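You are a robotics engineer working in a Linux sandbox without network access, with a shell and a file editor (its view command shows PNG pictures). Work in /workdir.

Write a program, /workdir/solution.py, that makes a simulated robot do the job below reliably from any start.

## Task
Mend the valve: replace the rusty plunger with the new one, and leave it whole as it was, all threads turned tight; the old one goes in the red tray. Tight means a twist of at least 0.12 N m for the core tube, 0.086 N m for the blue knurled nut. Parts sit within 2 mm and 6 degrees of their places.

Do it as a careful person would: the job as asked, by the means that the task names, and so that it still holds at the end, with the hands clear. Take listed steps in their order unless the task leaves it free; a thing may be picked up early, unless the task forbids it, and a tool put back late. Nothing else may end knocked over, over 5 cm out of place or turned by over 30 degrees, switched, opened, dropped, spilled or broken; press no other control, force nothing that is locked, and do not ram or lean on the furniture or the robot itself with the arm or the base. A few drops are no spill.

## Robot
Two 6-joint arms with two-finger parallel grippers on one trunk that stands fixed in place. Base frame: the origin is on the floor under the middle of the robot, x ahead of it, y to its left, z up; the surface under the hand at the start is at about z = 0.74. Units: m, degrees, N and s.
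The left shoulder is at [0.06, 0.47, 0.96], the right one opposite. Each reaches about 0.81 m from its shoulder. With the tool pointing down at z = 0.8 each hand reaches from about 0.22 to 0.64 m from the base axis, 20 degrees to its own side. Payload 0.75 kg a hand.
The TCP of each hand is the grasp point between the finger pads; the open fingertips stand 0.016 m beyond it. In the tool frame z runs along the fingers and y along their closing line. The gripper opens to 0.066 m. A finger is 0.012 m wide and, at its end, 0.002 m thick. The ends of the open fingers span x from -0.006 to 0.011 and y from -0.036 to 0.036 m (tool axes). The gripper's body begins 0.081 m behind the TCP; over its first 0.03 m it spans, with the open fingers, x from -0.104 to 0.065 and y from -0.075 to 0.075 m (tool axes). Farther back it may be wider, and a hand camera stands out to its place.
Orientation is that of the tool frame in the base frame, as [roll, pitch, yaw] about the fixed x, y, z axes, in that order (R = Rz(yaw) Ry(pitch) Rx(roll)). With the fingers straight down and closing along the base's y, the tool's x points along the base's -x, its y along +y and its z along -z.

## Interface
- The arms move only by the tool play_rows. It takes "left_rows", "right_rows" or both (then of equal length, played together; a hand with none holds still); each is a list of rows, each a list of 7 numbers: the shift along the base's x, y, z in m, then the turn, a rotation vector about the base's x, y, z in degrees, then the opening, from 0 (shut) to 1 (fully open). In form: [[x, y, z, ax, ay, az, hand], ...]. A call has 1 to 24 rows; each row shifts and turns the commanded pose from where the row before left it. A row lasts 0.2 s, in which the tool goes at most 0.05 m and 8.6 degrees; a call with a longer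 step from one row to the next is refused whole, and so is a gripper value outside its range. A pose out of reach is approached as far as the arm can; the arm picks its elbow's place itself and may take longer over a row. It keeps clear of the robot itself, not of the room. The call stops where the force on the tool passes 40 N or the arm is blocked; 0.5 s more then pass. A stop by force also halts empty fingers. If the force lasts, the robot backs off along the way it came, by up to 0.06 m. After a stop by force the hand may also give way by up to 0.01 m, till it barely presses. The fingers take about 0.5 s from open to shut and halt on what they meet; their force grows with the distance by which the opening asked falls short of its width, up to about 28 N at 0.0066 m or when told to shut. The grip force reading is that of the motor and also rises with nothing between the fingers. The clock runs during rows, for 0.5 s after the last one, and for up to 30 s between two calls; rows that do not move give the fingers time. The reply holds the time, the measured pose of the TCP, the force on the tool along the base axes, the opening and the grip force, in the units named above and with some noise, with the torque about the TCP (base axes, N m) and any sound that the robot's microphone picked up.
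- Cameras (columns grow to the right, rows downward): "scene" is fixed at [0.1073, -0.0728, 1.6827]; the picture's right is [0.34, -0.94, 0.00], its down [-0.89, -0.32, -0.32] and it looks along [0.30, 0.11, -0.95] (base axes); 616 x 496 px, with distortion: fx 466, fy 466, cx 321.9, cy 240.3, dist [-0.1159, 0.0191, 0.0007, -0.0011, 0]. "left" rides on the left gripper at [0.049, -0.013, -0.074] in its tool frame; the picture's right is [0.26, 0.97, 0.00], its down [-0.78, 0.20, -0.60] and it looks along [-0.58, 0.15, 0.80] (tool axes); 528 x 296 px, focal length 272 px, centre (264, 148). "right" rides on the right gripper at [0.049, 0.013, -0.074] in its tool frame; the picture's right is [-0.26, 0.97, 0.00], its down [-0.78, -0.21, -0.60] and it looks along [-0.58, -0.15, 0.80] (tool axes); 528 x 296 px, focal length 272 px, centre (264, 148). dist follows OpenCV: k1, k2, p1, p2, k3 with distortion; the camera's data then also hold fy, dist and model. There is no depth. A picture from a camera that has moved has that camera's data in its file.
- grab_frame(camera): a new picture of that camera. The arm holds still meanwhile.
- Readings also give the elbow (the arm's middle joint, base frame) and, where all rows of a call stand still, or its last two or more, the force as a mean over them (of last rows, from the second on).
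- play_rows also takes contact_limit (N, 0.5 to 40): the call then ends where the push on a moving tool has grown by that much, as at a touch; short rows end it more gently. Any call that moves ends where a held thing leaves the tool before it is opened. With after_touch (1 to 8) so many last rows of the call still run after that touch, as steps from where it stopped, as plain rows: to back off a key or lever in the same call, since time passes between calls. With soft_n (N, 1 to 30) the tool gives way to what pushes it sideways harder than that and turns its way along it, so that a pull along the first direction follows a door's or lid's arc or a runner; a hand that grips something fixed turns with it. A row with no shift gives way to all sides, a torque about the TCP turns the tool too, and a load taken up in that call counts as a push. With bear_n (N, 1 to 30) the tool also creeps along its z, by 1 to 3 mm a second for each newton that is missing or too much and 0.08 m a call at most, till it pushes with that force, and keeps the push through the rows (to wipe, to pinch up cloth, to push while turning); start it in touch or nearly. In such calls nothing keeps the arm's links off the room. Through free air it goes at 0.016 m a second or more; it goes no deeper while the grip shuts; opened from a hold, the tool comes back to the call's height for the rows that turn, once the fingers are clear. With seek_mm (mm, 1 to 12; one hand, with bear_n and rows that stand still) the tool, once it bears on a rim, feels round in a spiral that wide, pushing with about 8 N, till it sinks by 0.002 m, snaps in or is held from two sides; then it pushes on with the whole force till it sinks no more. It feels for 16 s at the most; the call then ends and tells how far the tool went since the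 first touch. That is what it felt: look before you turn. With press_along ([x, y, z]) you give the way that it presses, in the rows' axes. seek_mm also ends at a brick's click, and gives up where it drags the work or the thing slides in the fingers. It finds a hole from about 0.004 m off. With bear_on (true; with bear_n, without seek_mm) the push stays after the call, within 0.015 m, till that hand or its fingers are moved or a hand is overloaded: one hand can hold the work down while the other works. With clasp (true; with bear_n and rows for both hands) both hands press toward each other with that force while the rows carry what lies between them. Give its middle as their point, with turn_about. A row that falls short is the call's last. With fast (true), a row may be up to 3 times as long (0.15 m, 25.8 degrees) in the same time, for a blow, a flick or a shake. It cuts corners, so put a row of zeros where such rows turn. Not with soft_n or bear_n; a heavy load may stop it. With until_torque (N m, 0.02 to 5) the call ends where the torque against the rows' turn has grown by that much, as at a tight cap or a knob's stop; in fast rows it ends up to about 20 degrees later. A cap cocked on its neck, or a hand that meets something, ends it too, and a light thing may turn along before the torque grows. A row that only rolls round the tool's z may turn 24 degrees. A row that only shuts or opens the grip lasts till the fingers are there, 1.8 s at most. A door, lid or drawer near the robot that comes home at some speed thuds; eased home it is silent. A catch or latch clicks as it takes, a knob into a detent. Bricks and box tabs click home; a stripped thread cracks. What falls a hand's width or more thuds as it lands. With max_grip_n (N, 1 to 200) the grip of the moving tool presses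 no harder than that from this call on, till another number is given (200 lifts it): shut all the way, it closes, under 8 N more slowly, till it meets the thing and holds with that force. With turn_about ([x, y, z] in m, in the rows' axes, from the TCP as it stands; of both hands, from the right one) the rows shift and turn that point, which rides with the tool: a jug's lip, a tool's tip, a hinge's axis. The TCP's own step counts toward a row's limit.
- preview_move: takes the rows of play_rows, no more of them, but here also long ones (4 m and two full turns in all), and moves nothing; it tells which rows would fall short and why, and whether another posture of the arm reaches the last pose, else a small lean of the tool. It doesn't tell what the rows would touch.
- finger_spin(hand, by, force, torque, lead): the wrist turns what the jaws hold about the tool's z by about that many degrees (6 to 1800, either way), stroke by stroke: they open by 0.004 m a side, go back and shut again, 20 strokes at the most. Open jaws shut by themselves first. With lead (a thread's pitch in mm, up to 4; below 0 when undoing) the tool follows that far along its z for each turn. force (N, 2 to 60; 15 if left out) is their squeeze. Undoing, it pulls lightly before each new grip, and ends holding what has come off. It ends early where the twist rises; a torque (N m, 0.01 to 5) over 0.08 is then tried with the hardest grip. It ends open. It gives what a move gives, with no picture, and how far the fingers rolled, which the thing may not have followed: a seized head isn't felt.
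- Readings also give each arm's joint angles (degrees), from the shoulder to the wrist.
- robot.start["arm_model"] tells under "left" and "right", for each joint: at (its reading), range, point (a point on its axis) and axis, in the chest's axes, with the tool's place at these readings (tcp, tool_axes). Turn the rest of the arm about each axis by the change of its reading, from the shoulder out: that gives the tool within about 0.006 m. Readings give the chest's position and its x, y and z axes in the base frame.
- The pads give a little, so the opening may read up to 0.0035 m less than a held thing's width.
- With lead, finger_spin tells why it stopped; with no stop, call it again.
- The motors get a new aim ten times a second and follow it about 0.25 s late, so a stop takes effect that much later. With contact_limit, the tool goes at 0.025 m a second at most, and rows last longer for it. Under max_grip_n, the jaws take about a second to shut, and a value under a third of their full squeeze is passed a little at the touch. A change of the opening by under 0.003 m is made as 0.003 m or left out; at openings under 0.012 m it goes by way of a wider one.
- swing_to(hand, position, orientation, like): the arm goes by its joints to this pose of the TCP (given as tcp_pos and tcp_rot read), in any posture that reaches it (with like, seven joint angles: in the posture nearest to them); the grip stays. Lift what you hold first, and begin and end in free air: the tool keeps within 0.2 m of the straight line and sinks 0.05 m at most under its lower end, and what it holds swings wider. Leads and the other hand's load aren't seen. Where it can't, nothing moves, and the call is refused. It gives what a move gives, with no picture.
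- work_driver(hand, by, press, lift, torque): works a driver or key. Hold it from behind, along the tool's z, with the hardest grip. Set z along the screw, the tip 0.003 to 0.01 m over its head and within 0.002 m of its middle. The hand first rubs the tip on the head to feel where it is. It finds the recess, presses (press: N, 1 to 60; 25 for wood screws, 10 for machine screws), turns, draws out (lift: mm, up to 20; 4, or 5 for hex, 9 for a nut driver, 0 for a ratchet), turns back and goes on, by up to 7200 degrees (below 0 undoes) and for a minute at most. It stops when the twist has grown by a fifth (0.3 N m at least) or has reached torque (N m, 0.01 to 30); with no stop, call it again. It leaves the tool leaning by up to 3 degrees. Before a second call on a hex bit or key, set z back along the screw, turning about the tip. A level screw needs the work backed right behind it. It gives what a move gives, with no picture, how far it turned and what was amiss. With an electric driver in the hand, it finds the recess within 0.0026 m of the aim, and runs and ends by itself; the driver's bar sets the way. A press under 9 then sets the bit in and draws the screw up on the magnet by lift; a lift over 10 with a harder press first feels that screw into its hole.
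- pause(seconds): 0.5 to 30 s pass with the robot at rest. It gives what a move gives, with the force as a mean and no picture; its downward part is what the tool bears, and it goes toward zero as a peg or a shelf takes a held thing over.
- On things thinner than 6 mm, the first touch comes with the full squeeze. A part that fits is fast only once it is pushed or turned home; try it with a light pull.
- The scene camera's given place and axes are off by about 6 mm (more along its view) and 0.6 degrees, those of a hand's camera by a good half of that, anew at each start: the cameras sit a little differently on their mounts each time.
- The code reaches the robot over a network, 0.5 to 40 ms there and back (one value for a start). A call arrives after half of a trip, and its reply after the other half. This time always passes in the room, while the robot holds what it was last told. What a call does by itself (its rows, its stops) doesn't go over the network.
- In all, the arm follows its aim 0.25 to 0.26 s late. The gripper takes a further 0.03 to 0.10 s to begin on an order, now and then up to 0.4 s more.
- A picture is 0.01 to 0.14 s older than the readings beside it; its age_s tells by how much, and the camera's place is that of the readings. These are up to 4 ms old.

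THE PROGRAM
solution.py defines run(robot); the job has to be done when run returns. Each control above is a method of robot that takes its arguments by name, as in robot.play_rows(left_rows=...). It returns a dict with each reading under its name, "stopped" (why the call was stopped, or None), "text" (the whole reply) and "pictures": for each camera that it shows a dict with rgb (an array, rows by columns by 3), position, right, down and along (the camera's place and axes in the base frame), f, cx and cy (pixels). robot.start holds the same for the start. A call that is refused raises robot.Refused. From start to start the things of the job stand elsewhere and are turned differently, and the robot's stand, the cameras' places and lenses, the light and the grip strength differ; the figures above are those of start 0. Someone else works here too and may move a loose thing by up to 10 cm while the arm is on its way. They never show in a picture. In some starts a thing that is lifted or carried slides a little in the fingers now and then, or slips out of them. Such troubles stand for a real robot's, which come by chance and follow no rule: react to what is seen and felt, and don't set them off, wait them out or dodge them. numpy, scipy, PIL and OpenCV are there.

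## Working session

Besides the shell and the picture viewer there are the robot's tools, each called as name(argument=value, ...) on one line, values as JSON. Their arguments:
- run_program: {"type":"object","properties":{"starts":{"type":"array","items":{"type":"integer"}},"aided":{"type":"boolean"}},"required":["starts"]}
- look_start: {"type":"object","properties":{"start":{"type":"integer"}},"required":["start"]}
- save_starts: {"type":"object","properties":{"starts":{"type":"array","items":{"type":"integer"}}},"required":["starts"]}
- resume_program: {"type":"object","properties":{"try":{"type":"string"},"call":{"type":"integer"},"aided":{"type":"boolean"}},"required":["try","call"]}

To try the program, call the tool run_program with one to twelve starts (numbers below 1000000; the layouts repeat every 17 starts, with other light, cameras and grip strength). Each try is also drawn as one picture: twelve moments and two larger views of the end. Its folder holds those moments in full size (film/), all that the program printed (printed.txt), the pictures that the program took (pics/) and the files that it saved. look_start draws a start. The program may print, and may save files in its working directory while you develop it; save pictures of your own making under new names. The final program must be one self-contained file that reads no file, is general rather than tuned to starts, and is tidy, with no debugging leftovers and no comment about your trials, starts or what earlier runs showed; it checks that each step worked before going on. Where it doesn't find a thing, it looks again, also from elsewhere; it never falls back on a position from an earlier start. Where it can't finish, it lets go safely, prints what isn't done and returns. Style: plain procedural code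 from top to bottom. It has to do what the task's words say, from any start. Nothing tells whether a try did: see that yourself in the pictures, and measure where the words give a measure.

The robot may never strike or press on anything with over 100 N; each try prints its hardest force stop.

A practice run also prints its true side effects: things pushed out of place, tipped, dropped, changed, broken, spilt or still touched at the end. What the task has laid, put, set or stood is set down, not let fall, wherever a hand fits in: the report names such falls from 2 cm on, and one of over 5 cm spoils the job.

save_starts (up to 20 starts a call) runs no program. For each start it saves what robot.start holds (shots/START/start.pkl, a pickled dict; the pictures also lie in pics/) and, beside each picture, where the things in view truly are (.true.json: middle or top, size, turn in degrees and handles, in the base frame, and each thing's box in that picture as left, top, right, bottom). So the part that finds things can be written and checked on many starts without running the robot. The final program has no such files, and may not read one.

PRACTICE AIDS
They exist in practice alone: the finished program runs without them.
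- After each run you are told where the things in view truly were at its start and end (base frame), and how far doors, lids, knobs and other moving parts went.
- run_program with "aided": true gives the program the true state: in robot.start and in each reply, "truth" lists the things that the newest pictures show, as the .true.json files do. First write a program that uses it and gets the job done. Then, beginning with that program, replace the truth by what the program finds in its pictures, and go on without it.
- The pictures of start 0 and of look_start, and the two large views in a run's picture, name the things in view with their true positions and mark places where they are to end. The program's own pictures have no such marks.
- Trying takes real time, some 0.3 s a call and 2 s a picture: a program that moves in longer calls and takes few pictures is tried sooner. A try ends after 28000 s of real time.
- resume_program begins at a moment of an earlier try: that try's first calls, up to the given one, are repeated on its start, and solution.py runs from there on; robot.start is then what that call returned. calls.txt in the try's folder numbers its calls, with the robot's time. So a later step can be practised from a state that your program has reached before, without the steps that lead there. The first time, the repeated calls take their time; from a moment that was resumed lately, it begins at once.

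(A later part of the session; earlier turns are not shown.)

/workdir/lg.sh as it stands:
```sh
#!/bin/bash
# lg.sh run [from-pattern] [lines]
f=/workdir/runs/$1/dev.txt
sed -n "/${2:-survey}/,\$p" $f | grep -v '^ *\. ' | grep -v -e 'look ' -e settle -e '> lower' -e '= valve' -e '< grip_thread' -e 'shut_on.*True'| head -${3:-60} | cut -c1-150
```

```bash
cd /workdir && cat src/60_handling.py
```

```text
# ---------------------------------------------------------------- taking and placing

PAD = np.array([3.6, 0, 12.5]) * MM  # the middle of the finger pads near their ends, in the tool's frame
LEANS = [0, 10, -10, 20, -20, 30, -30, 38, -38, 45, -45, 50, -50]  # in degrees
SLIGHT_LEANS = [0, 6, -6]  # enough to help a stretched arm
WOUND = 160 * DEG  # the last joint's angle at either end of a turning stroke


def holding(part, lean):
    """A part's pose in the tool when the fingers take it with a lean against its axis."""
    pad = PAD * [0, 1, 1] if part.thread and not lean else PAD  # a part that is to be turned goes on the tool's axis
    return pose(pad, Y * (np.pi + lean)) @ pose(-Z * (part.tip + 3.5 * MM + 2.5 * MM * abs(np.sin(lean))))


def jaws_for(width):
    return min(width * 1.25 + 9 * MM, FULL_OPENING)


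def span(job, part, hold):
    """How wide a part is between the fingers with a hold. The core tube is held by its barrel."""
    return np.ptp(place(hold, part.solids[0].corners if part is job.tube else part.corners)[:, 1])


def all_round(point, turn=np.eye(3)):
    """Poses at a point with every heading."""
    return [pose(point, Z * yaw) @ pose(turn=turn) for yaw in np.arange(0, 360, 15) * DEG]


def resting(job, part, spots, turn):
    return [grounded(job, part, frame, spot) for spot in spots for frame in all_round(spot, turn)]


def tilt_of(frame):
    return np.degrees(np.arccos(frame[2, 2].clip(-1, 1)))


def plain_leans(frame):
    """The leans with which a part is taken from above and set down again as it is."""
    return LEANS if upright(frame) else [side * (tilt_of(frame) + lean) for lean in LEANS[:7] for side in (1, -1)]


def tipping_leans(frame, changes=(0, -5, 5, -10, 10)):
    """The leans with which a part is taken to be set down a quarter turn nearer upright.

    Near the table, the hand can lean by some 40 degrees toward its block and by 50 toward its camera.
    """
    return [lean + change for change in changes for lean in (tilt_of(frame) - 40, 50 - tilt_of(frame))]


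def sides(job, part, frame):
    """The turns of a part in the hand that bring sides of it between the fingers which they can get at."""
    spins = [pose(turn=Z * spin * DEG) for spin in range(0, 360, 15 if upright(frame) and part is not job.coil else 180)]
    if abs(frame[2, 1]) > 0.9:  # it lies on one of its usual sides, so it is taken by its ends
        centre = pose(Z * part.height / 2)
        return [spin @ centre @ pose(turn=np.array([Y, Z, X])) @ inverse(centre) for spin in spins]
    return spins


def crosswise(job, part, frame):
    """The turns of a part in the hand, at right angles to the usual ones, for one that rests alongside something."""
    quarter = pose(Z * (part.tip + 6 * MM), (Z if abs(frame[2, 2]) > 0.9 else X) * np.pi / 2)
    return [quarter @ pose(-Z * part.height / 2) @ side for side in sides(job, part, frame)]


def grip_cost(job, part, hold, frame, wrist=0.0):
    """How awkward it is to take or leave a part at a pose with a hold, the fingertips kept just off the table."""
    tool, points = frame @ inverse(hold), hand_points(jaws_for(span(job, part, hold)))
    too_deep = np.clip(table(job) + 2 * MM - place(tool, points)[:, 2].min(), 0, 4 * MM)
    return awkwardness(job, shifted(tool, Z * too_deep), points, part, wrist)


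def best_place(job, part, hold, frames, wrist=0.0, later=()):
    """Of the poses at which a part may be put, the one that best suits its hold and one of some later ones.

    Gives its cost and the pose.
    """
    costs = [grip_cost(job, part, hold, frame, wrist)
             + 0.6 * min(min((grip_cost(job, part, other, frame) for other in later), default=0), 7) for frame in frames]
    return min(costs), frames[np.argmin(costs)]


def best_hold(job, part, goals, leans, wrist=0.0, turns=sides):
    """The hold that suits both where a part is and where it is to go: its cost and the hold."""
    frame, others, best = whereabouts(job, part), standing_about(job, part), (np.inf, None)

    def cost_of_taking(hold):
        eye = (shifted(frame @ inverse(hold), Z * 0.03) @ job.arm.mount)[:3, 3]
        unseen = hidden(place(frame, Z * part.height * np.c_[[0.5, 0.75, 1]]), eye, others, 0).mean()
        return grip_cost(job, part, hold, frame) + 2 * unseen * (not part.seated)

    for lean in np.array(leans) * DEG:
        leaning = (0.6 + 2 * abs(np.sin(lean))) * (upright(frame) and lean != 0)
        if leaning < best[0] - 0.3:
            holds = [holding(part, lean) @ side for side in turns(job, part, frame)]
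            for cost, hold in sorted(((cost_of_taking(hold), hold) for hold in holds), key=lambda pair: pair[0])[:2]:
                if cost + leaning < best[0]:
                    cost += leaning + best_place(job, part, hold, goals, wrist)[0]
                    best = (cost, hold) if cost < best[0] else best
    return best


def plain_hold(job, part, spots):
    """The best hold for taking a part to one of some spots, the way up that it is: its cost and the hold."""
    frame = whereabouts(job, part)
    goals = resting(job, part, spots, frame[:3, :3])
    usual = best_hold(job, part, goals, plain_leans(frame))
    if usual[0] < 3 or part is job.tube or part.perched or upright(frame) and part is not job.coil:
        return usual
    return min(usual, best_hold(job, part, goals, plain_leans(frame), turns=crosswise), key=lambda pair: pair[0])


def tipping_hold(job, part, spots):
    """The best hold for tipping a part a step toward upright at one of some spots: its cost and the hold.

    Where several poses of the part look the same, it is given the one that suits best.
    """
    flipped, options = part.pose[2, 2] < -0.9, []
    if flipped and not part.period:
        part.pose = best_place(job, part, holding(part, 140 * DEG), all_round(part.pose[:3, 3], part.pose[:3, :3]))[1]
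    goals = resting(job, part, spots, part.rests[1] * DEG * (flipped or abs(part.pose[2, 1]) > 0.9))
    for frame in either_way(part, part.pose) if part is job.spring else [part.pose]:
        part.pose = frame
        options.append((*best_hold(job, part, goals, tipping_leans(frame)), frame))
    cost, hold, part.pose = min(options, key=lambda option: option[0])
    return cost, hold


def sighted(job, thing, view, reach):
    """The pose in a view of a thing that is to be taken or filled."""
    if thing.seated:
        return seat_of(thing, valve_in(job, view))
    frame = seen_at(job, thing, view, thing.pose, reach)
    if frame is None:
        lose(thing, thing.pose)
        raise Setback(f"the {thing.name} is not where it was")
    thing.pose = thing.last_seen = frame
    return frame


def shut_on(job, part, width):
    """Shut the jaws, and give whether they hold something of a width."""
    set_jaws(job.arm, 0, max_grip_n=part.squeeze)
    set_jaws(job.arm, 0)
    return width - 3.2 * MM < job.arm.opening < width + 1.5 * MM


def lift(job, part, hold, start):
    """Draw a part that the fingers have taken with a hold straight up from where the hand was at the start."""
    arm, seated = job.arm, part.seated
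    lose(part, arm.tool @ hold)
    job.held, job.hold = part, shifted(hold, -Y * middle(part, hold)[1])
    if part.thread:
        part.thread.out = part.thread.length
    if seated:
        draw_up(arm, start, hold[:3, 3], part.entry + 4 * MM)
    else:
        move(arm, shifted(arm.tool, Z * 12 * MM), speed=6 * MM)


def grasp(job, part, hold):
    """Shut the fingers on a part, looking at it on the way down. Gives the hold as it has turned out."""
    arm, frame, width = job.arm, whereabouts(job, part), span(job, part, hold)
    if not part.seated:
        over = vantage(job, aloft(job, frame @ inverse(hold)), middle(part, frame), part)
        frame = sighted(job, part, view_from(job, over), 15)
    travel(job, aloft(job, frame @ inverse(hold)))
    set_jaws(arm, jaws_for(width))
    move(arm, above(job, frame @ inverse(hold), place(frame, part.corners)[:, 2].max() + 10 * MM), still=2)
    frame = sighted(job, part, look(arm), 8)
    tool = above(job, frame @ inverse(hold), place(frame, part.corners)[:, 2].min() + 1.5 * MM)
    tool = in_reach(arm, tool, PAD, FULL_REACH)
    if lower(arm, tool, PAD) > 4 * MM:
        lose(part, frame)
        job.snags.append(tool)
        raise Setback(f"the fingers met something on their way down to the {part.name}")
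    settle(arm, tool, PAD, within=0.8 * MM, height=1.8 * MM, tries=4)
    if not shut_on(job, part, width):
        lose(part, frame)
        job.snags.append(tool)
        raise Setback(f"the fingers missed the {part.name}")
    actual = inverse(arm.tool) @ frame
    hold = nudged(hold, step_between(hold, actual) * np.eye(6)[4])  # the pads square the part, but for its lean
    return shifted(hold, middle(part, actual) - middle(part, hold))


def take(job, part, hold):
    hold = grasp(job, part, hold)
    lift(job, part, hold, job.arm.tool)


def check_hold(job, view):
    """Find how the held part sits in the fingers now: it may have slid or swivelled between the pads."""
    part, spread = job.held, [1.2 * MM, 0.3 * MM, 1.2 * MM, 0.2 * DEG, 1.0 * DEG, 0.1 * DEG]
    local = SimpleNamespace(**{**vars(view), "camera": job.arm.mount, "blockers": moved(fingers(view.opening), pose())})
    if part is job.spring:
        local.image, local.maps = filled_red(view.image), None
    down = -view.tool[2, :3]

    def merit(score, hold):
        change = step_between(job.hold, hold)
        slide = middle(part, hold) - middle(part, job.hold)
        return score - 0.3 * np.linalg.norm(change[3:]) - 5 * np.linalg.norm(slide) - 10 * np.linalg.norm(
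            np.cross(slide, down))

    swivelled = [pose(PAD + down * slide, Y * turn) @ pose(-PAD) @ job.hold
                 for turn in np.arange(-40, 41, 8) * DEG for slide in np.arange(-4, 17, 4) * MM]
    guesses = sorted(search(local, part.solids, swivelled, 6), key=lambda guess: -merit(*guess))[:4]
    fits = [fit([local], part.solids, shifted(guess, -Y * middle(part, guess)[1]), spread)
            for guess in [job.hold] + [guess for _, guess in guesses]]
    found = max(fits, key=lambda found: merit(found.score, found.pose))
    if found.score > 0.22:
        job.hold = found.pose
    return found.score > 0.22


def hover(job, frame):
    """Carry the held part to where the camera sees a pose that it is to have, and look how it is held. Gives the view."""
    view = view_from(job, vantage(job, aloft(job, frame @ inverse(job.hold)), middle(job.held, frame)))
    check_hold(job, view)
    return view


def release(job):
    """Open the fingers and take them up clear of the part."""
    arm = job.arm
    let_go(arm, jaws_for(arm.opening))
    job.held = None
    move(arm, shifted(arm.tool, Z * 0.02), speed=7 * MM)


def put_down(job, frame):
    """Lower the held part to a pose until it rests there, let go, and see that it has stayed."""
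    arm, part = job.arm, job.held
    tool = frame @ inverse(job.hold)
    travel(job, shifted(tool, Z * 0.028))
    gap = lower(arm, shifted(tool, -Z * 7 * MM), job.hold[:3, 3], careful=12 * MM, press=3.5)
    if gap > 15 * MM:
        job.snags.append(tool)
        raise Setback(f"the {part.name} met something on its way down")
    part.pose = grounded(job, part, arm.tool @ job.hold, middle(part, arm.tool @ job.hold))
    release(job)
    move(arm, above(job, arm.tool, place(part.pose, part.corners)[:, 2].max() + 10 * MM), still=2)
    sighted(job, part, look(arm), 8)


def is_clear(job, frame):
    """Carry the held part over a pose, and look whether the table round it is bare."""
    view = view_for(job, None, hover(job, frame))
    disc = silhouette(view, moved([prism(polygon(56), 0, 1)], pose([*middle(job.held, frame)[:2], table(job)])))
    return unexplained(job, view)[0][disc].sum() < 0.08 * disc.sum()


def placings(job, spots, for_good=False):
    """Poses for the held part at some spots, as near upright as its hold allows and handy to take again; best first."""
    part, choices = job.held, [(np.inf, None)]
    for order, rest in enumerate(part.rests):
        turn = pose(turn=rest * DEG)
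        if upright(turn):
            later = [holding(part, 0) @ pose(turn=Z * np.arctan2(*job.hold[1, :2]) * (part is not job.coil))]
        else:
            later = [holding(part, lean * DEG) @ side for lean in tipping_leans(turn, [0])
                     for side in sides(job, part, turn)]
        for rank, spot in enumerate(spots if choices[0][0] > 4 * order else []):
            cost, frame = best_place(job, part, job.hold, resting(job, part, [spot], rest * DEG),
                                     later=[] if for_good else later)
            choices.append((cost + 0.15 * rank + 4 * order, frame))
        choices.sort(key=lambda choice: choice[0])
    return [frame for cost, frame in choices if cost < choices[0][0] + 2.5]


def park(job):
    """Set the held part down on a free spot."""
    frames = placings(job, free_spots(job))
    put_down(job, next((frame for frame in frames if is_clear(job, frame)), frames[0]))


def shift(job, part):
    """Move a part that is awkward to take to a free spot, or a neighbour that hems it in.

    A part that isn't upright is tipped a step toward that, if there is room.
    """
    spots = free_spots(job)
    cost, hold = (np.inf, None) if upright(part.pose) else tipping_hold(job, part, spots)
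    if cost > 4.5:
        cost, hold = plain_hold(job, part, spots[:3])
    if cost > 4.5:
        neighbours = [other for other in (job.nut, job.coil, job.tube, job.spring, job.new)
                      if other.pose is not None and not other.seated
                      and 0 < np.linalg.norm(middle(other, other.pose) - middle(part, part.pose)) < 0.06]
        options = [(cost, hold, part)] + [(*plain_hold(job, other, spots[:3]), other) for other in neighbours]
        cost, hold, part = min(options, key=lambda option: option[0])
    if cost > 20:
        lose(part, None)
        raise Setback(f"the hand can't get at the {part.name}")
    take(job, part, hold)
    park(job)
    if not examine(job, part, middle(part, part.pose)):
        lose(part, part.pose)
        raise Setback(f"the {part.name} hasn't stayed where it was put")


def fetch(job, part, goals, leans, wrist=0.0):
    """Pick a part up with a hold that suits its goal, shifting it first where that needs it."""
    for shifts in range(5):
        if upright(whereabouts(job, part)):
            cost, hold = best_hold(job, part, goals, leans, wrist)
            if part.seated or grip_cost(job, part, hold, part.pose) < 2.2 or shifts and cost < 6:
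                return take(job, part, hold)
        shift(job, part)
    raise Setback(f"the {part.name} can't be taken the right way")


def seats_for(job, part):
    """The poses that a part may have in the valve."""
    seat = job.valve @ part.seat
    return [seat] if part is job.coil else all_round(seat[:3, 3])


def askew(job):
    """Whether the held part has slid too far out of the hold that it was taken with to be fitted."""
    part, tilt = job.held, np.arccos(-job.hold[2, 2])
    if part.thread:
        return tilt > 5 * DEG or abs(middle(part, job.hold)[0]) > 2.5 * MM
    return tilt > 12 * DEG


def insert(job):
    """Lower the held part into the valve as far as it goes without turning."""
    arm, part = job.arm, job.held
    frame = best_place(job, part, job.hold, seats_for(job, part), WOUND if part.thread else 0)[1]
    seen = check_hold(job, view_from(job, aloft(job, frame @ inverse(job.hold))))
    for aside in [0 * X] + [level(angle) * 1.3 * MM for angle in np.array([0, 180, 90, 270]) * DEG]:
        over = shifted(frame @ inverse(job.hold), Z * (part.entry + 9 * MM))
        move(arm, in_reach(arm, over, reach=FULL_REACH), still=2)
        view = look(arm)
        if not (check_hold(job, view) or seen) or askew(job):
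            raise Setback(f"the {part.name} has slid in the fingers")
        there = shifted(valve_in(job, view) @ inverse(job.valve) @ frame, aside)
        bottom = job.hold[:3, 3]
        gap = lower(arm, in_reach(arm, there @ inverse(job.hold), bottom, FULL_REACH), bottom,
                    careful=part.entry + 2 * MM, guided=part.guided, press=5)
        if gap < part.slack:
            job.held, part.seated, part.spin = None, True, heading((inverse(job.valve @ part.seat) @ frame)[:3, 0])
            return
        draw_up(arm, arm.tool, bottom, part.entry + 4 * MM - gap)
    raise Setback(f"the {part.name} doesn't go in")


def square_coil(job):
    """Turn the coil on the tube to face the way it did at first."""
    coil, seat = job.coil, job.valve @ job.coil.seat
    hold = grasp(job, coil, best_hold(job, coil, [seat], [0])[1])
    there = job.arm.tool @ hold @ pose(turn=-Z * coil.spin)
    settle(job.arm, there @ inverse(hold), within=2 * MM, height=2 * MM, tries=3)
    nudge(job.arm, job.arm.aim + wrist_swing(job.arm, there @ inverse(hold), PAD, sideways=False))
    release(job)
```

```bash
cd /workdir && cat src/70_threads.py src/80_job.py devlog.py drops.py build.py
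```

```text
# ---------------------------------------------------------------- threads

PITCH = 1.5 * MM


def turn_part(job, part, angle):
    """Turn a threaded part, out with a positive angle, while the hand follows the thread."""
    rise = PITCH * angle / (2 * np.pi)
    part.thread.out += rise
    roll(job.arm, angle, rise)


def grip_thread(job, part, wrist):
    """Shut the jaws on a threaded part in the valve with the wrist wound to one end. Gives the part's pose."""
    arm, thread = job.arm, part.thread

    def grip_at(frame, yaw):
        return in_reach(arm, pointing(frame[:3, 3] + Z * (thread.tip + 16 * MM), yaw), reach=FULL_REACH)

    frame = seat_of(part, job.valve)
    tool = grip_at(frame, outward(job, frame[:3, 3]) + wrist)
    if np.linalg.norm(tool[:3, 3] - arm.tool[:3, 3]) > 5 * MM:
        travel(job, aloft(job, tool))
        set_jaws(arm, jaws_for(thread.width))
        if lower(arm, tool) > 5 * MM:
            lose(part, frame)
            raise Setback(f"the fingers met something on their way down to the {part.name}")
    elif stretch(arm, tool) > REACH - 0.02:  # a stretched arm sways as its wrist rolls
        move(arm, shifted(tool, Z * 8 * MM))
    roll(arm, wrist - arm.joints[5])
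    view = look(arm)
    valve, yaw = valve_in(job, view), heading(-arm.tool[:3, 0])
    if part.period:
        match_seated(job, part, view, valve)
        way = np.sign(wrist)
        yaw -= way * ((way * (yaw - heading(seat_of(part, valve)[:3, 1])) + 4 * DEG) % part.period - 4 * DEG)
    frame = seat_of(part, valve)
    settle(arm, grip_at(frame, yaw), within=0.7 * MM, tries=24)
    if not shut_on(job, part, thread.width):
        if arm.opening < thread.width - 6 * MM:
            lose(part, frame)
        raise Setback(f"the fingers didn't get a proper grip on the {part.name}")
    return frame


def comes_off(arm):
    """Pull, a little harder with each step, till what the hand holds rises with it or holds it back. Gives which."""
    nudge(arm, arm.joints + SAG)
    start, went = arm.tool, np.zeros(6)
    for _ in range(10):
        went = creep(arm, start, PAD, 2.5 * MM, went)
        risen = arm.tool[2, 3] - start[2, 3]
        if risen > 6 * MM or force(arm)[2] < -10:
            break
    return risen > 2.5 * MM and force(arm)[2] >= -10


def unscrew(job, part):
    """Undo a threaded part stroke by stroke, and lift it off."""
    arm, thread = job.arm, part.thread
    for _ in range(int(thread.length / PITCH * 2) + 4):
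        frame = grip_thread(job, part, -WOUND)
        hold = inverse(arm.tool) @ frame
        turn_part(job, part, WOUND - arm.joints[5])
        start = arm.tool
        if thread.out > thread.length - PITCH and comes_off(arm):
            return lift(job, part, hold, start)
        let_go(arm, jaws_for(thread.width))
    raise Setback(f"the {part.name} doesn't come off")


def stroke_in(job, part, nearly_tight):
    """Screw in for one stroke, by small steps near the seat. Gives how far it went till the twist was reached, or None."""
    arm, thread = job.arm, part.thread
    first, centre, twists = arm.joints[5], arm.tool[:2, 3], [0, 0]
    while arm.joints[5] > 2 * DEG - WOUND and np.linalg.norm(arm.tool[:2, 3] - centre) < 5 * MM:
        far = thread.out > 1.3 * MM
        step = 2 * DEG if twists[-1] > 0.07 or nearly_tight else 55 * DEG if far else 7 * DEG
        turn_part(job, part, -min(step, arm.joints[5] + WOUND))
        reading = arm.reply[arm.hand + "_torque"][2]
        twists.append(reading - np.median(thread.idle))
        if far:
            thread.idle.append(reading)
        if min(twists[-2:]) > thread.twist or twists[-1] > thread.twist + 0.15:
            return first - arm.joints[5]
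    return None


def tighten(job, part):
    """Screw a part in till a fresh grip meets the twist at once."""
    went = None
    for _ in range(int(part.thread.length / PITCH * 2) + 6):
        grip_thread(job, part, WOUND)
        went = stroke_in(job, part, went is not None)
        let_go(job.arm, jaws_for(part.thread.width))
        if went is not None and went < 15 * DEG:
            part.thread.out = 0.0
            return
    unscrew(job, part)
    raise Setback(f"the {part.name} doesn't come tight")


def slacken(job, part):
    grip_thread(job, part, -WOUND)
    turn_part(job, part, np.pi)
    let_go(job.arm, jaws_for(part.thread.width))


def start_thread(job, part):
    """Turn a part that has just been set on its thread, and try whether the thread has caught."""
    arm = job.arm
    part.thread.out, hold = part.thread.length, job.hold
    turn_part(job, part, -WOUND - arm.joints[5])
    start = arm.tool
    if comes_off(arm):
        lift(job, part, hold, start)
        raise Setback(f"the thread of the {part.name} didn't catch")
    let_go(arm, jaws_for(part.thread.width))
# ---------------------------------------------------------------- the job

def clear_away_right_arm(job):
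    move(new_arm(job.arm.robot, "right"), pointing([0.3, -0.33, TABLE + 0.32], 0))


def strip(job):
    """Take off the nut, the coil, the core tube and the spring, and set them aside."""
    for part in (job.nut, job.coil, job.tube, job.spring):
        locate(job, part)
        if part.seated:
            if part.thread:
                unscrew(job, part)
            else:
                confirm(job, part)
                fetch(job, part, all_round(free_spots(job)[0]), SLIGHT_LEANS)
            park(job)


def way_to_tray(job):
    """The cost of taking the rusty plunger to the tray, the hold, and how far along the tray it is to stand.

    That is in the middle, unless the arm can hardly get there.
    """
    options = [(*plain_hold(job, job.old, [place(job.tray.pose, X * along)]), along) for along in (0, 0.022, -0.022)]
    return options[0] if options[0][0] < 6 else min(options, key=lambda option: option[0])


def discard(job):
    """Set the rusty plunger down in the tray. One that has fallen in is set down afresh, if the hand can get at it."""
    part, tray = job.old, job.tray

    def in_tray():
        return not part.seated and within(tray.pose, middle(part, part.pose), [47, 35])

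    def goal():
        return placings(job, [place(tray.pose, X * along)], for_good=True)[0]

    locate(job, tray)
    locate(job, part)
    cost, hold, along = way_to_tray(job)
    if cost > 6 and not part.seated and not in_tray():
        shift(job, part)
        cost, hold, along = way_to_tray(job)
    if cost < 6 or not in_tray():
        take(job, part, hold)
        sighted(job, tray, hover(job, goal()), 15)
        put_down(job, goal())
    if not in_tray():
        raise Setback("the rusty plunger isn't in the tray")


def refit(job, part):
    """Put a part into the valve, tighten it if it has a thread, and see that it sits right."""
    if part.fitted:
        return
    locate(job, part)
    if not part.seated:
        entries = [shifted(seat, Z * part.entry) for seat in seats_for(job, part)]
        fetch(job, part, entries, [0] if part.thread else SLIGHT_LEANS, WOUND if part.thread else 0)
        insert(job)
        if part.thread:
            start_thread(job, part)
        else:
            release(job)
    if part.thread:
        tighten(job, part)
    confirm(job, part)
    part.fitted = True


def true_up_coil(job):
    """See that the coil faces the way it did at first, and turn it back where it doesn't."""
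    coil, nut = job.coil, job.nut
    for _ in range(4):
        confirm(job, coil)
        if abs(coil.spin) < (4.5 if nut.seated else 2.0) * DEG:
            return
        if nut.seated:
            nut.fitted = False
            slacken(job, nut)
        square_coil(job)
        if nut.seated:
            refit(job, nut)
    raise Setback("the coil doesn't stay square to the valve")


def rebuild(job):
    """Put in the new plunger, the spring, the core tube, the coil and the nut."""
    locate(job, job.tube)
    if not job.tube.seated:  # after a setback, the spring is looked at again before it is covered
        job.spring.fitted = False
    for part in (job.new, job.spring, job.tube, job.coil):
        refit(job, part)
    true_up_coil(job)
    refit(job, job.nut)
    true_up_coil(job)


def free_hand(job):
    """Leave the hand empty and up in the clear, with what it held set down."""
    arm, part = job.arm, job.held
    if part is not None:
        set_jaws(arm, 0)
        if arm.opening > 6 * MM:
            move(arm, aloft(job, arm.tool), speed=8 * MM)
            return park(job)
        lose(part, arm.tool @ job.hold)
        job.held = None
    if arm.grip == 0:
        let_go(arm, jaws_for(arm.opening))
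    if job.valve is not None:
        move(arm, aloft(job, arm.tool), speed=0.015)


def persevere(job, step, tries):
    """Do a step, taking it up again after each setback. Gives whether it was done."""
    for again in range(tries):
        try:
            if again:
                free_hand(job)
            step(job)
            return True
        except (Setback, job.arm.robot.Refused) as setback:
            print("Setback:", setback)
    return False


def withdraw(job):
    free_hand(job)
    move(job.arm, in_reach(job.arm, above(job, job.arm.tool, TABLE + 0.24)))


def run(robot):
    job = new_job(robot)
    steps = [("move the right arm aside", clear_away_right_arm, 1),
             ("find the valve, the tray and the new plunger", survey, 2),
             ("take the valve apart", strip, 10),
             ("put the rusty plunger in the tray", discard, 8),
             ("rebuild the valve with the new plunger", rebuild, 16)]
    while steps and persevere(job, *steps[0][1:]):
        steps.pop(0)
    persevere(job, withdraw, 3)
    print("Not done: " + "; ".join(words for words, _, _ in steps) if steps else "The valve is mended.")
import pickle as _pk, os as _os, functools as _ft
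np.set_printoptions(suppress=True,precision=1,linewidth=200)
_LOG=open('dev.txt','w'); _VIEWS=[]; _TRUTH={}; _DEPTH=[0]; _CALLS=[0]; _JOB=[None]; _STACK=[]
def dbg(*a): print('  '*_DEPTH[0]+' '.join(str(x) for x in a),file=_LOG,flush=True)
U6=np.array([1e3]*3+[57.3]*3)
def _job_state():
    job=_JOB[0]; d=dict(vars(job)); d['arm']={a:b for a,b in vars(job.arm).items() if a not in('robot','reply')}
    d['things']=[{a:b for a,b in vars(t).items() if a not in('colour','solids','corners')} for t in job.things]
    d['held']=job.held and job.held.name
    for k in 'nut coil tube spring old new tray holder cells bare into_clutter'.split(): d.pop(k,None)
    return d
def restore(job,d,maps=None):
    for k,v in d.items():
        if k=='arm': vars(job.arm).update(v)
        elif k=='things':
            for t,s in zip(job.things,v): vars(t).update(s)
        elif k=='held': job.held=next((t for t in job.things if t.name==v),None)
        else: setattr(job,k,v)
    if maps: vars(job).update(maps)
_look=look
def look(arm):
    v=_look(arm); _CALLS[0]+=1; d=dict(vars(v)); d['image']=cv2.imencode('.png',d['image'].astype(np.uint8))[1]; d['t']=arm.reply['t']; d['job']=_job_state(); d['stack']=list(_STACK); d['truth']=dict(_TRUTH)
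    _os.makedirs('views',exist_ok=True); _pk.dump(d,open(f'views/{len(_VIEWS):03d}.pkl','wb')); dbg('look',len(_VIEWS),'call',_CALLS[0]); _VIEWS.append(1)
    return v
_drive=drive
def drive(arm,aims,still=1,**o):
    try: return _drive(arm,aims,still,**o)
    finally:
        r=arm.reply; h=arm.hand
        dbg('. ',r['t'],arm.tool[:3,3]*1e3,'tilt',arm.tool[:2,2]*57.3,'q6 %.0f'%(arm.joints[5]/DEG),'F',r[h+'_contact_force'],'Tz',r[h+'_torque'][2],'op',r[h+'_opening'],r[h+'_grip_force'],r['stopped'] or '',extra(r))
_note=note
def note(arm,reply):
    if reply is not getattr(arm,'reply',None) and reply is not arm.robot.start: _CALLS[0]+=1
    _TRUTH.update({t['name']:t for t in reply.get('truth',[])}); return _note(arm,reply)
def extra(r):
    return ' / '.join(l for l in r['text'].split('\n') if not l.startswith(('t:','left_','right_','chest','left joints','right joints','stopped','truth')))[:200]
def _show(x):
    if isinstance(x,np.ndarray) and x.shape==(4,4): return '<%s z%s y%.0f>'%(x[:3,3]*1e3,(x[:3,2]*100).round().astype(int),heading(x[:3,0])/DEG)
    if isinstance(x,(float,np.floating)): return '%.4g'%x
    if isinstance(x,(bool,np.bool_,int,str)) or x is None: return str(x)
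    if isinstance(x,tuple): return '('+', '.join(map(_show,x))+')'
    if hasattr(x,'name'): return x.name
    if hasattr(x,'score'): return 'fit %.2f m%.2f n%d %s'%(x.score,getattr(x,'merit',0),x.count,_show(x.pose))
    if isinstance(x,list) and x and hasattr(x[0],'score'): return ' | '.join(map(_show,x[:3]))
    return ''
def _trace(name,quiet=False):
    f=globals()[name]
    def g(*a,**k):
        head=name+' '+' '.join(s for s in map(_show,a) if s)
        if not quiet: dbg('>',head,'call',_CALLS[0])
        _DEPTH[0]+=1; _STACK.append(name)
        try: r=f(*a,**k)
        except Setback as e: _DEPTH[0]-=1; _STACK.pop(); dbg('!',name,e); raise
        _DEPTH[0]-=1; _STACK.pop()
        if quiet: dbg('=',head,'->',_show(r))
        elif r is not None: dbg('<',name,_show(r))
        return r
    globals()[name]=g
for _n in 'survey strip discard rebuild free_hand study_valve hunt recognise examine in_valve on_valve under_tube take park put_down insert shift fetch grasp square_coil slacken refit true_up_coil unscrew tighten start_thread grip_thread stroke_in lower draw_up'.split(): _trace(_n)
for _n in 'spot_valve leads perch convincing best_hold comes_off shut_on is_clear settle'.split(): _trace(_n,True)
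_fit=fit
def fit(*a,**k):
    r=_fit(*a,**k); _fit.last=r; return r
_check_hold=check_hold
def check_hold(job,view):
    h=job.hold; r=_check_hold(job,view); dbg('= hold',job.held.name,r,_show(job.hold),'chg',step_between(h,job.hold)*U6); return r
_valve_in=valve_in
def valve_in(job,view):
    r=_valve_in(job,view); dbg('= valve %.2f n%d'%(_fit.last.score,_fit.last.count),step_between(job.valve,_fit.last.pose)*U6); return r
_new_job=new_job
def new_job(robot):
    _JOB[0]=_new_job(robot); return _JOB[0]
_map=map_table
def map_table(job,views):
    _map(job,views); _pk.dump(dict(cells=job.cells,bare=job.bare,into_clutter=job.into_clutter),open('maps.pkl','wb'))
_match=match
def match(*a,**k):
    r=_match(*a,**k)
    if _STACK and _STACK[-1] in('in_valve','grip_thread','study_valve'): dbg('= match',_show(r))
    return r
_SET=[]; _print=print; _MAXSET=6
def print(*a,**k):
    _print(*a,**k)
    if not k and str(a[0]).startswith('Setback'):
        _SET.append(1); dbg('#####',*a,'call',_CALLS[0])
        if len(_SET)>=_MAXSET or 'nowhere' in str(a[1]): raise KeyError('enough')
_run=run
def run(robot):
    try: _run(robot)
    except KeyError as e:
        if 'enough' not in str(e): raise
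    _pk.dump(_TRUTH,open('truth.pkl','wb'))
_MAXSET=10; _DROP=SimpleNamespace(rng=None,left=None,n=0,count={})
_P={"nut":.4,"coil":.3,"core tube":.4,"spring":.5,"rusty plunger":.5,"new plunger":.6}; _NDROP=2; _SPAN=0.4
_lift=lift
def lift(job,part,hold,start):
    d=_DROP
    if d.rng is None: d.rng=np.random.default_rng(int(job.arm.robot.start['pictures']['left']['rgb'].astype(int).sum()))
    d.left=d.rng.uniform(0.0,_SPAN) if d.n<_NDROP and d.count.get(part.name,0)<1 and d.rng.random()<_P[part.name] else None
    return _lift(job,part,hold,start)
_run2=run
def run(robot):
    class R:
        def __getattr__(s,n): return getattr(robot,n)
        def play_rows(s,**k):
            job,d=_JOB[0],_DROP; rows=k.get('left_rows')
            if rows and job.held is not None and d.left is not None and rows[0][6]==0:
                for i,r in enumerate(rows):
                    d.left-=np.linalg.norm(r[:3])
                    if d.left<0:
                        g=min(1,(job.arm.opening+0.008)/FULL_OPENING)
                        rep=robot.play_rows(left_rows=rows[:i]+[x[:6]+[g] for x in rows[i:i+3]])
                        robot.play_rows(left_rows=[[0]*6+[g]]*2); rep=robot.play_rows(left_rows=[[0]*7]*2); _CALLS[0]+=2
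                        d.left=None; d.n+=1; d.count[job.held.name]=1; rep['stopped']='induced drop of '+job.held.name+' in '+'/'.join(_STACK[-2:]); return rep
            return robot.play_rows(**k)
    _run2(R())
import glob,sys
s=''.join(open(f).read() for f in sorted(glob.glob('/workdir/src/[0-8]*.py')))
for f in sys.argv[1:]: s+='\n\n'+open(f).read()
open('/workdir/solution.py','w').write(s.rstrip()+'\n')
```

```bash
cd /workdir && cat runs/051_start104/printed.txt; ./lg.sh 051_start104 '> strip' 70; grep -m3 -B4 'shut_on.*False' runs/051_start104/dev.txt | cut -c1-200
```

```text
Setback: the fingers didn't get a proper grip on the nut
Setback: the fingers didn't get a proper grip on the nut
Setback: the fingers didn't get a proper grip on the nut
Setback: the fingers didn't get a proper grip on the nut
Setback: induced drop of nut in put_down/lower
Setback: the fingers didn't get a proper grip on the core tube
Setback: the fingers didn't get a proper grip on the core tube
Setback: the fingers didn't get a proper grip on the core tube
Setback: the fingers didn't get a proper grip on the core tube
Setback: the fingers didn't get a proper grip on the core tube
> strip  call 58
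  > unscrew nut call 58
    > grip_thread nut -2.793 call 58
      < lower 0.002421
    > grip_thread nut -2.793 call 85
      = shut_on nut 0.028 -> False
    ! grip_thread the fingers didn't get a proper grip on the nut
  ! unscrew the fingers didn't get a proper grip on the nut
! strip the fingers didn't get a proper grip on the nut
##### Setback: the fingers didn't get a proper grip on the nut call 92
> free_hand  call 92
> strip  call 95
  > unscrew nut call 95
    > grip_thread nut -2.793 call 95
      < lower -0.0002522
      = shut_on nut 0.028 -> False
    ! grip_thread the fingers didn't get a proper grip on the nut
  ! unscrew the fingers didn't get a proper grip on the nut
! strip the fingers didn't get a proper grip on the nut
##### Setback: the fingers didn't get a proper grip on the nut call 108
> free_hand  call 108
> strip  call 111
  > unscrew nut call 111
    > grip_thread nut -2.793 call 111
      < lower -0.001108
      = shut_on nut 0.028 -> False
    ! grip_thread the fingers didn't get a proper grip on the nut
  ! unscrew the fingers didn't get a proper grip on the nut
! strip the fingers didn't get a proper grip on the nut
##### Setback: the fingers didn't get a proper grip on the nut call 133
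> free_hand  call 133
> strip  call 136
  > unscrew nut call 136
    > grip_thread nut -2.793 call 136
      < lower -0.00132
      = shut_on nut 0.028 -> False
    ! grip_thread the fingers didn't get a proper grip on the nut
  ! unscrew the fingers didn't get a proper grip on the nut
! strip the fingers didn't get a proper grip on the nut
##### Setback: the fingers didn't get a proper grip on the nut call 152
> free_hand  call 152
> strip  call 155
  > unscrew nut call 155
    > grip_thread nut -2.793 call 155
      < lower -0.0006623
    > grip_thread nut -2.793 call 176
    > grip_thread nut -2.793 call 185
    > grip_thread nut -2.793 call 194
    > grip_thread nut -2.793 call 204
    = comes_off  -> False
    > grip_thread nut -2.793 call 222
    = comes_off  -> False
    > grip_thread nut -2.793 call 234
    = comes_off  -> True
    > draw_up <[378.6 200.6 879.3] z[   1    0 -100] y-58> 0.0145 call 245
  > park  call 248
      = hold nut True <[ 0.8  0.3 20.7] z[  -1    0 -100] y-108> chg [1.1 0.3 0.5 0.  0.2 0. ]
    = is_clear <[378.9 335.8 734.2] z[  0   0 100] y-90> -> True
    > put_down <[378.9 335.8 734.2] z[  0   0 100] y-90> call 252
      ! lower induced drop of nut in put_down/lower
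    ! put_down induced drop of nut in put_down/lower
  ! park induced drop of nut in put_down/lower
! strip induced drop of nut in put_down/lower
##### Setback: induced drop of nut in put_down/lower call 258
> free_hand  call 258
> strip  call 262
  > hunt nut call 262
    > recognise nut call 275
      = leads nut -> fit 0.77 m0.71 n252 <[377.4 334.6 734.7] z[  0   0 100] y-1>
      > examine nut call 275
        .  187.6 [378.1 200.3 867.6] tilt [ 0.  -0.4] q6 -159 F [4.7, -1.7, -2.4] Tz 0.1 op 0.0444 0.2  
      = settle <[378.3 200.8 868.4] z[   0    0 -100] y-17> -> True
        .  188.8 [378.3 201.1 867.9] tilt [ 0.  -0.4] q6 -159 F [3.1, -1.0, -0.9] Tz 0.06 op 0.0378 33.1  
        .  189.7 [378.2 201.2 867.9] tilt [ 0.  -0.4] q6 -159 F [3.1, -2.2, 0.0] Tz 0.03 op 0.0378 32.8  
      = shut_on nut 0.028 -> False
--
        .  204.1 [379.  201.3 867.9] tilt [-0.1  0.6] q6 -160 F [-0.4, 0.6, 0.9] Tz 0.04 op 0.0437 0.1  
      = settle <[378.4 201.1 868.4] z[   0    0 -100] y-19> -> True
        .  205.2 [378.7 200.9 867.8] tilt [-0.1  0.5] q6 -160 F [-0.9, -0.5, 0.7] Tz 0.09 op 0.0378 33.3  
        .  206.2 [378.7 200.9 867.7] tilt [-0.2  0.6] q6 -160 F [-0.1, 0.6, 1.7] Tz 0.08 op 0.0378 33.2  
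      = shut_on nut 0.028 -> False
--
        .  231.0 [378.8 200.8 868.6] tilt [ 0.2 -0.7] q6 -161 F [-0.3, -1.0, 1.5] Tz 0.1 op 0.0437 0.1  
      = settle <[378.4 201.  868.4] z[   0    0 -100] y-18> -> True
        .  232.2 [379.  200.9 868.6] tilt [ 0.2 -0.7] q6 -161 F [0.6, -0.1, -0.4] Tz 0.05 op 0.0378 32.9  
        .  233.1 [379.1 200.8 868.6] tilt [ 0.1 -0.8] q6 -161 F [-0.6, -0.2, -0.5] Tz 0.02 op 0.0378 32.5  
      = shut_on nut 0.028 -> False
```

```bash
cd /workdir && cat runs/051_start107/printed.txt; grep -B3 'shut_on' runs/051_start107/dev.txt | cut -c1-200 | grep -e shut_on -e ' op ' | head -80
```

```text
Setback: the fingers missed the coil
Setback: induced drop of spring in park/put_down
Setback: induced drop of new plunger in park/is_clear
Setback: the fingers missed the coil
Setback: the fingers missed the coil
Setback: the nut doesn't come tight
Setback: the fingers missed the coil
Setback: the fingers missed the coil
Setback: the fingers missed the coil
Setback: the fingers missed the coil
        .  151.6 [357.3 159.7 871.7] tilt [ 0.2 -0.5] q6 -161 F [0.7, -1.4, 3.6] Tz -0.08 op 0.0265 24.2  
        .  152.5 [357.3 159.7 871.7] tilt [ 0.2 -0.5] q6 -161 F [0.5, -1.8, 4.8] Tz -0.07 op 0.0265 24.2  
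      = shut_on nut 0.028 -> True
        .  169.6 [358.2 159.3 873.6] tilt [ 0.4 -0.5] q6 -159 F [-0.5, 0.0, -0.2] Tz -0.02 op 0.0269 24.1  
        .  170.5 [358.2 159.3 873.6] tilt [ 0.4 -0.5] q6 -159 F [-0.5, 0.4, 0.5] Tz -0.05 op 0.0269 23.9  
      = shut_on nut 0.028 -> True
        .  185.1 [357.9 159.4 875.3] tilt [ 0.5 -0.3] q6 -159 F [-0.2, 0.7, -0.6] Tz 0.11 op 0.0265 24.2  
        .  186.0 [357.9 159.4 875.3] tilt [ 0.5 -0.2] q6 -159 F [-0.4, -0.2, -0.3] Tz 0.09 op 0.0265 24.3  
      = shut_on nut 0.028 -> True
        .  198.4 [358.2 159.  877. ] tilt [ 0.5 -0.1] q6 -159 F [1.3, -1.8, -0.3] Tz 0.04 op 0.0267 24.0  
        .  199.4 [358.2 159.  877. ] tilt [ 0.5 -0.1] q6 -159 F [1.5, -0.9, 0.6] Tz 0.07 op 0.0267 24.0  
      = shut_on nut 0.028 -> True
        .  215.1 [357.7 159.2 877.8] tilt [0.4 0.3] q6 -160 F [-0.7, 1.2, 2.5] Tz 0.05 op 0.0269 23.6  
        .  216.0 [357.7 159.2 877.8] tilt [0.4 0.3] q6 -160 F [-0.9, 2.3, 2.6] Tz 0.08 op 0.0269 23.7  
      = shut_on nut 0.028 -> True
        .  232.3 [357.4 159.4 879.6] tilt [0.1 0.5] q6 -160 F [-0.1, 0.6, 2.6] Tz 0.06 op 0.0262 24.0  
        .  233.2 [357.4 159.4 879.6] tilt [0.1 0.5] q6 -160 F [-0.2, 0.4, 2.3] Tz 0.0 op 0.0262 24.1  
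      = shut_on nut 0.028 -> True
        .  249.4 [357.3 159.5 880. ] tilt [-0.7  0.9] q6 -160 F [-2.3, 2.9, 1.7] Tz 0.01 op 0.027 23.6  
        .  250.3 [357.3 159.5 880. ] tilt [-0.7  0.9] q6 -160 F [-2.1, 2.8, 1.5] Tz 0.06 op 0.027 24.2  
      = shut_on nut 0.028 -> True
          .  320.0 [357.4 155.  838.3] tilt [ 0.6 -0.9] q6 -90 F [6.4, -5.2, -0.2] Tz 0.01 op 0.0468 23.9  
          .  320.9 [357.4 155.  838.3] tilt [ 0.6 -0.9] q6 -90 F [4.6, -4.9, 1.9] Tz 0.01 op 0.0468 24.3  
        = shut_on coil 0.03855 -> False
          .  356.9 [358.9 157.7 838.2] tilt [-0.3 -0. ] q6 1 F [0.3, 0.4, 1.4] Tz -0.07 op 0.0378 24.0  
          .  357.8 [358.9 157.8 838.2] tilt [-0.4 -0.1] q6 1 F [0.9, 0.3, 2.3] Tz -0.07 op 0.0378 23.8  
        = shut_on coil 0.03855 -> True
        .  440.8 [358.  159.3 821.1] tilt [-0.1 -0.2] q6 -150 F [-1.7, 3.4, 2.1] Tz 0.18 op 0.0356 24.1  
        .  441.7 [358.  159.3 821.1] tilt [-0.1 -0.2] q6 -150 F [-1.3, 1.7, 0.7] Tz 0.13 op 0.0356 24.1  
      = shut_on core tube 0.036 -> True
        .  458.1 [357.3 159.4 821.4] tilt [0.3 0.2] q6 -141 F [1.8, -2.4, 0.7] Tz 0.03 op 0.0356 24.4  
        .  459.0 [357.2 159.4 821.4] tilt [0.3 0.2] q6 -141 F [1.8, -2.3, 0.3] Tz 0.07 op 0.0356 24.4  
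      = shut_on core tube 0.036 -> True
        .  473.2 [358.6 159.4 823.2] tilt [ 0.2 -0.1] q6 -141 F [0.8, -1.7, 0.2] Tz 0.01 op 0.0356 24.3  
        .  474.1 [358.6 159.4 823.2] tilt [ 0.2 -0.1] q6 -141 F [0.5, -1.5, -0.4] Tz 0.0 op 0.0356 23.9  
      = shut_on core tube 0.036 -> True
        .  492.1 [358.  159.2 825. ] tilt [0.1 0.3] q6 -140 F [3.4, -4.2, 0.6] Tz 0.04 op 0.0356 23.6  
        .  493.0 [358.  159.2 825. ] tilt [0.1 0.3] q6 -140 F [2.3, -4.3, 0.0] Tz -0.01 op 0.0356 24.2  
      = shut_on core tube 0.036 -> True
          .  587.4 [359.5 156.8 839.3] tilt [-0.3 -0.2] q6 -1 F [0.8, 0.3, 2.4] Tz -0.04 op 0.0122 8.4  
          .  588.3 [359.3 157.  839.2] tilt [-0.3 -0.2] q6 -1 F [0.8, 0.3, 1.9] Tz -0.05 op 0.012 8.0  
        = shut_on spring 0.0121 -> True
        .  685.6 [357.8 159.2 823.1] tilt [ 7.1 -6.7] q6 1 F [-1.0, 0.8, 1.3] Tz -0.05 op 0.0127 24.4  
        .  686.5 [357.8 159.2 823.1] tilt [ 7.1 -6.7] q6 1 F [-1.0, 1.0, 2.3] Tz -0.02 op 0.0127 23.9  
      = shut_on rusty plunger 0.0135 -> True
              .  748.0 [332.2 123.2 785.1] tilt [16.  11.8] q6 -66 F [0.6, 0.3, 1.2] Tz 0.08 op 0.0127 24.1  
              .  748.9 [332.1 123.3 785.1] tilt [16.  11.8] q6 -66 F [-1.2, -0.6, 3.4] Tz 0.09 op 0.0127 24.0  
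            = shut_on new plunger 0.0135 -> True
              .  851.8 [307.5 105.3 755.7] tilt [ 0.5 19.7] q6 -27 F [-1.3, -1.1, 7.7] Tz 0.04 op 0.0127 23.6  
              .  852.7 [307.5 105.3 755.7] tilt [ 0.5 19.7] q6 -27 F [-1.8, -0.5, 7.5] Tz 0.04 op 0.0127 23.4  
            = shut_on new plunger 0.0135 -> True
              .  948.7 [402.4  40.6 758.3] tilt [32.2 19.1] q6 114 F [0.7, -4.1, 2.5] Tz 0.03 op 0.0127 23.9  
              .  949.6 [402.5  40.6 758.3] tilt [32.2 19.1] q6 114 F [1.3, -3.6, 2.3] Tz 0.03 op 0.0127 24.3  
            = shut_on new plunger 0.0135 -> True
            .  1042.3 [316.6 339.1 778.5] tilt [0.1 0.4] q6 8 F [2.2, -0.1, 1.8] Tz -0.07 op 0.0127 24.1  
            .  1043.2 [316.5 339.1 778.4] tilt [0.1 0.4] q6 8 F [1.5, 0.4, 3.4] Tz -0.07 op 0.0127 24.0  
          = shut_on new plunger 0.01356 -> True
            .  1101.3 [370.7 291.1 760.1] tilt [ 0.  -0.1] q6 -1 F [-1.9, 0.2, 2.3] Tz 0.0 op 0.012 8.5  
            .  1102.2 [370.7 291.1 760.1] tilt [ 0.  -0.1] q6 -1 F [-0.9, 0.8, 3.0] Tz 0.02 op 0.012 8.6  
          = shut_on spring 0.01215 -> True
            .  1156.1 [277.7 268.8 781.5] tilt [ 0.5 -0.1] q6 11 F [-0.4, 1.3, -0.2] Tz -0.06 op 0.0175 24.6  
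            .  1157.0 [277.7 268.8 781.5] tilt [ 0.5 -0.1] q6 11 F [-1.4, 1.0, 1.3] Tz -0.05 op 0.0175 23.5  
          = shut_on core tube 0.0176 -> True
          .  1251.5 [358.  159.  824.4] tilt [-0.2  0.2] q6 147 F [-2.0, 1.7, 3.1] Tz -0.04 op 0.0356 23.3  
          .  1252.4 [358.  159.  824.4] tilt [-0.2  0.2] q6 147 F [-3.7, 1.4, 3.0] Tz -0.1 op 0.0356 24.1  
        = shut_on core tube 0.036 -> True
          .  1276.0 [357.8 158.5 823.1] tilt [-0.3 -1. ] q6 140 F [2.5, -1.3, -1.1] Tz -0.04 op 0.0356 23.8  
          .  1276.9 [357.8 158.5 823.1] tilt [-0.3 -1. ] q6 140 F [1.6, -1.4, -1.2] Tz -0.07 op 0.0356 24.2  
        = shut_on core tube 0.036 -> True
          .  1315.4 [357.8 159.2 820.9] tilt [0.4 0.4] q6 142 F [-1.8, 2.7, 2.9] Tz -0.05 op 0.0356 23.6  
          .  1316.3 [357.8 159.2 820.9] tilt [0.4 0.4] q6 142 F [-0.7, 4.2, 3.8] Tz -0.04 op 0.0356 23.7  
        = shut_on core tube 0.036 -> True
          .  1358.8 [357.6 158.6 821. ] tilt [0.6 0.2] q6 152 F [1.6, -2.9, -0.5] Tz -0.15 op 0.0356 24.1  
          .  1359.7 [357.6 158.6 821. ] tilt [0.6 0.2] q6 152 F [2.8, -3.1, -0.1] Tz -0.12 op 0.0356 24.3  
        = shut_on core tube 0.036 -> True
            .  1399.2 [495.8 187.4 764. ] tilt [0.4 0.2] q6 2 F [0.7, -0.4, 4.6] Tz 0.0 op 0.0378 24.0  
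            .  1400.1 [495.8 187.4 764. ] tilt [0.4 0.2] q6 2 F [1.2, -0.2, 4.9] Tz -0.01 op 0.0378 24.2  
          = shut_on coil 0.03855 -> True
          .  1484.7 [357.1 154.8 836.4] tilt [ 0.7 -0.4] q6 -89 F [4.3, -2.6, -0.7] Tz -0.02 op 0.0468 24.3  
          .  1485.6 [357.1 154.8 836.3] tilt [ 0.7 -0.4] q6 -89 F [3.7, -3.7, 0.1] Tz -0.01 op 0.0468 24.1  
```

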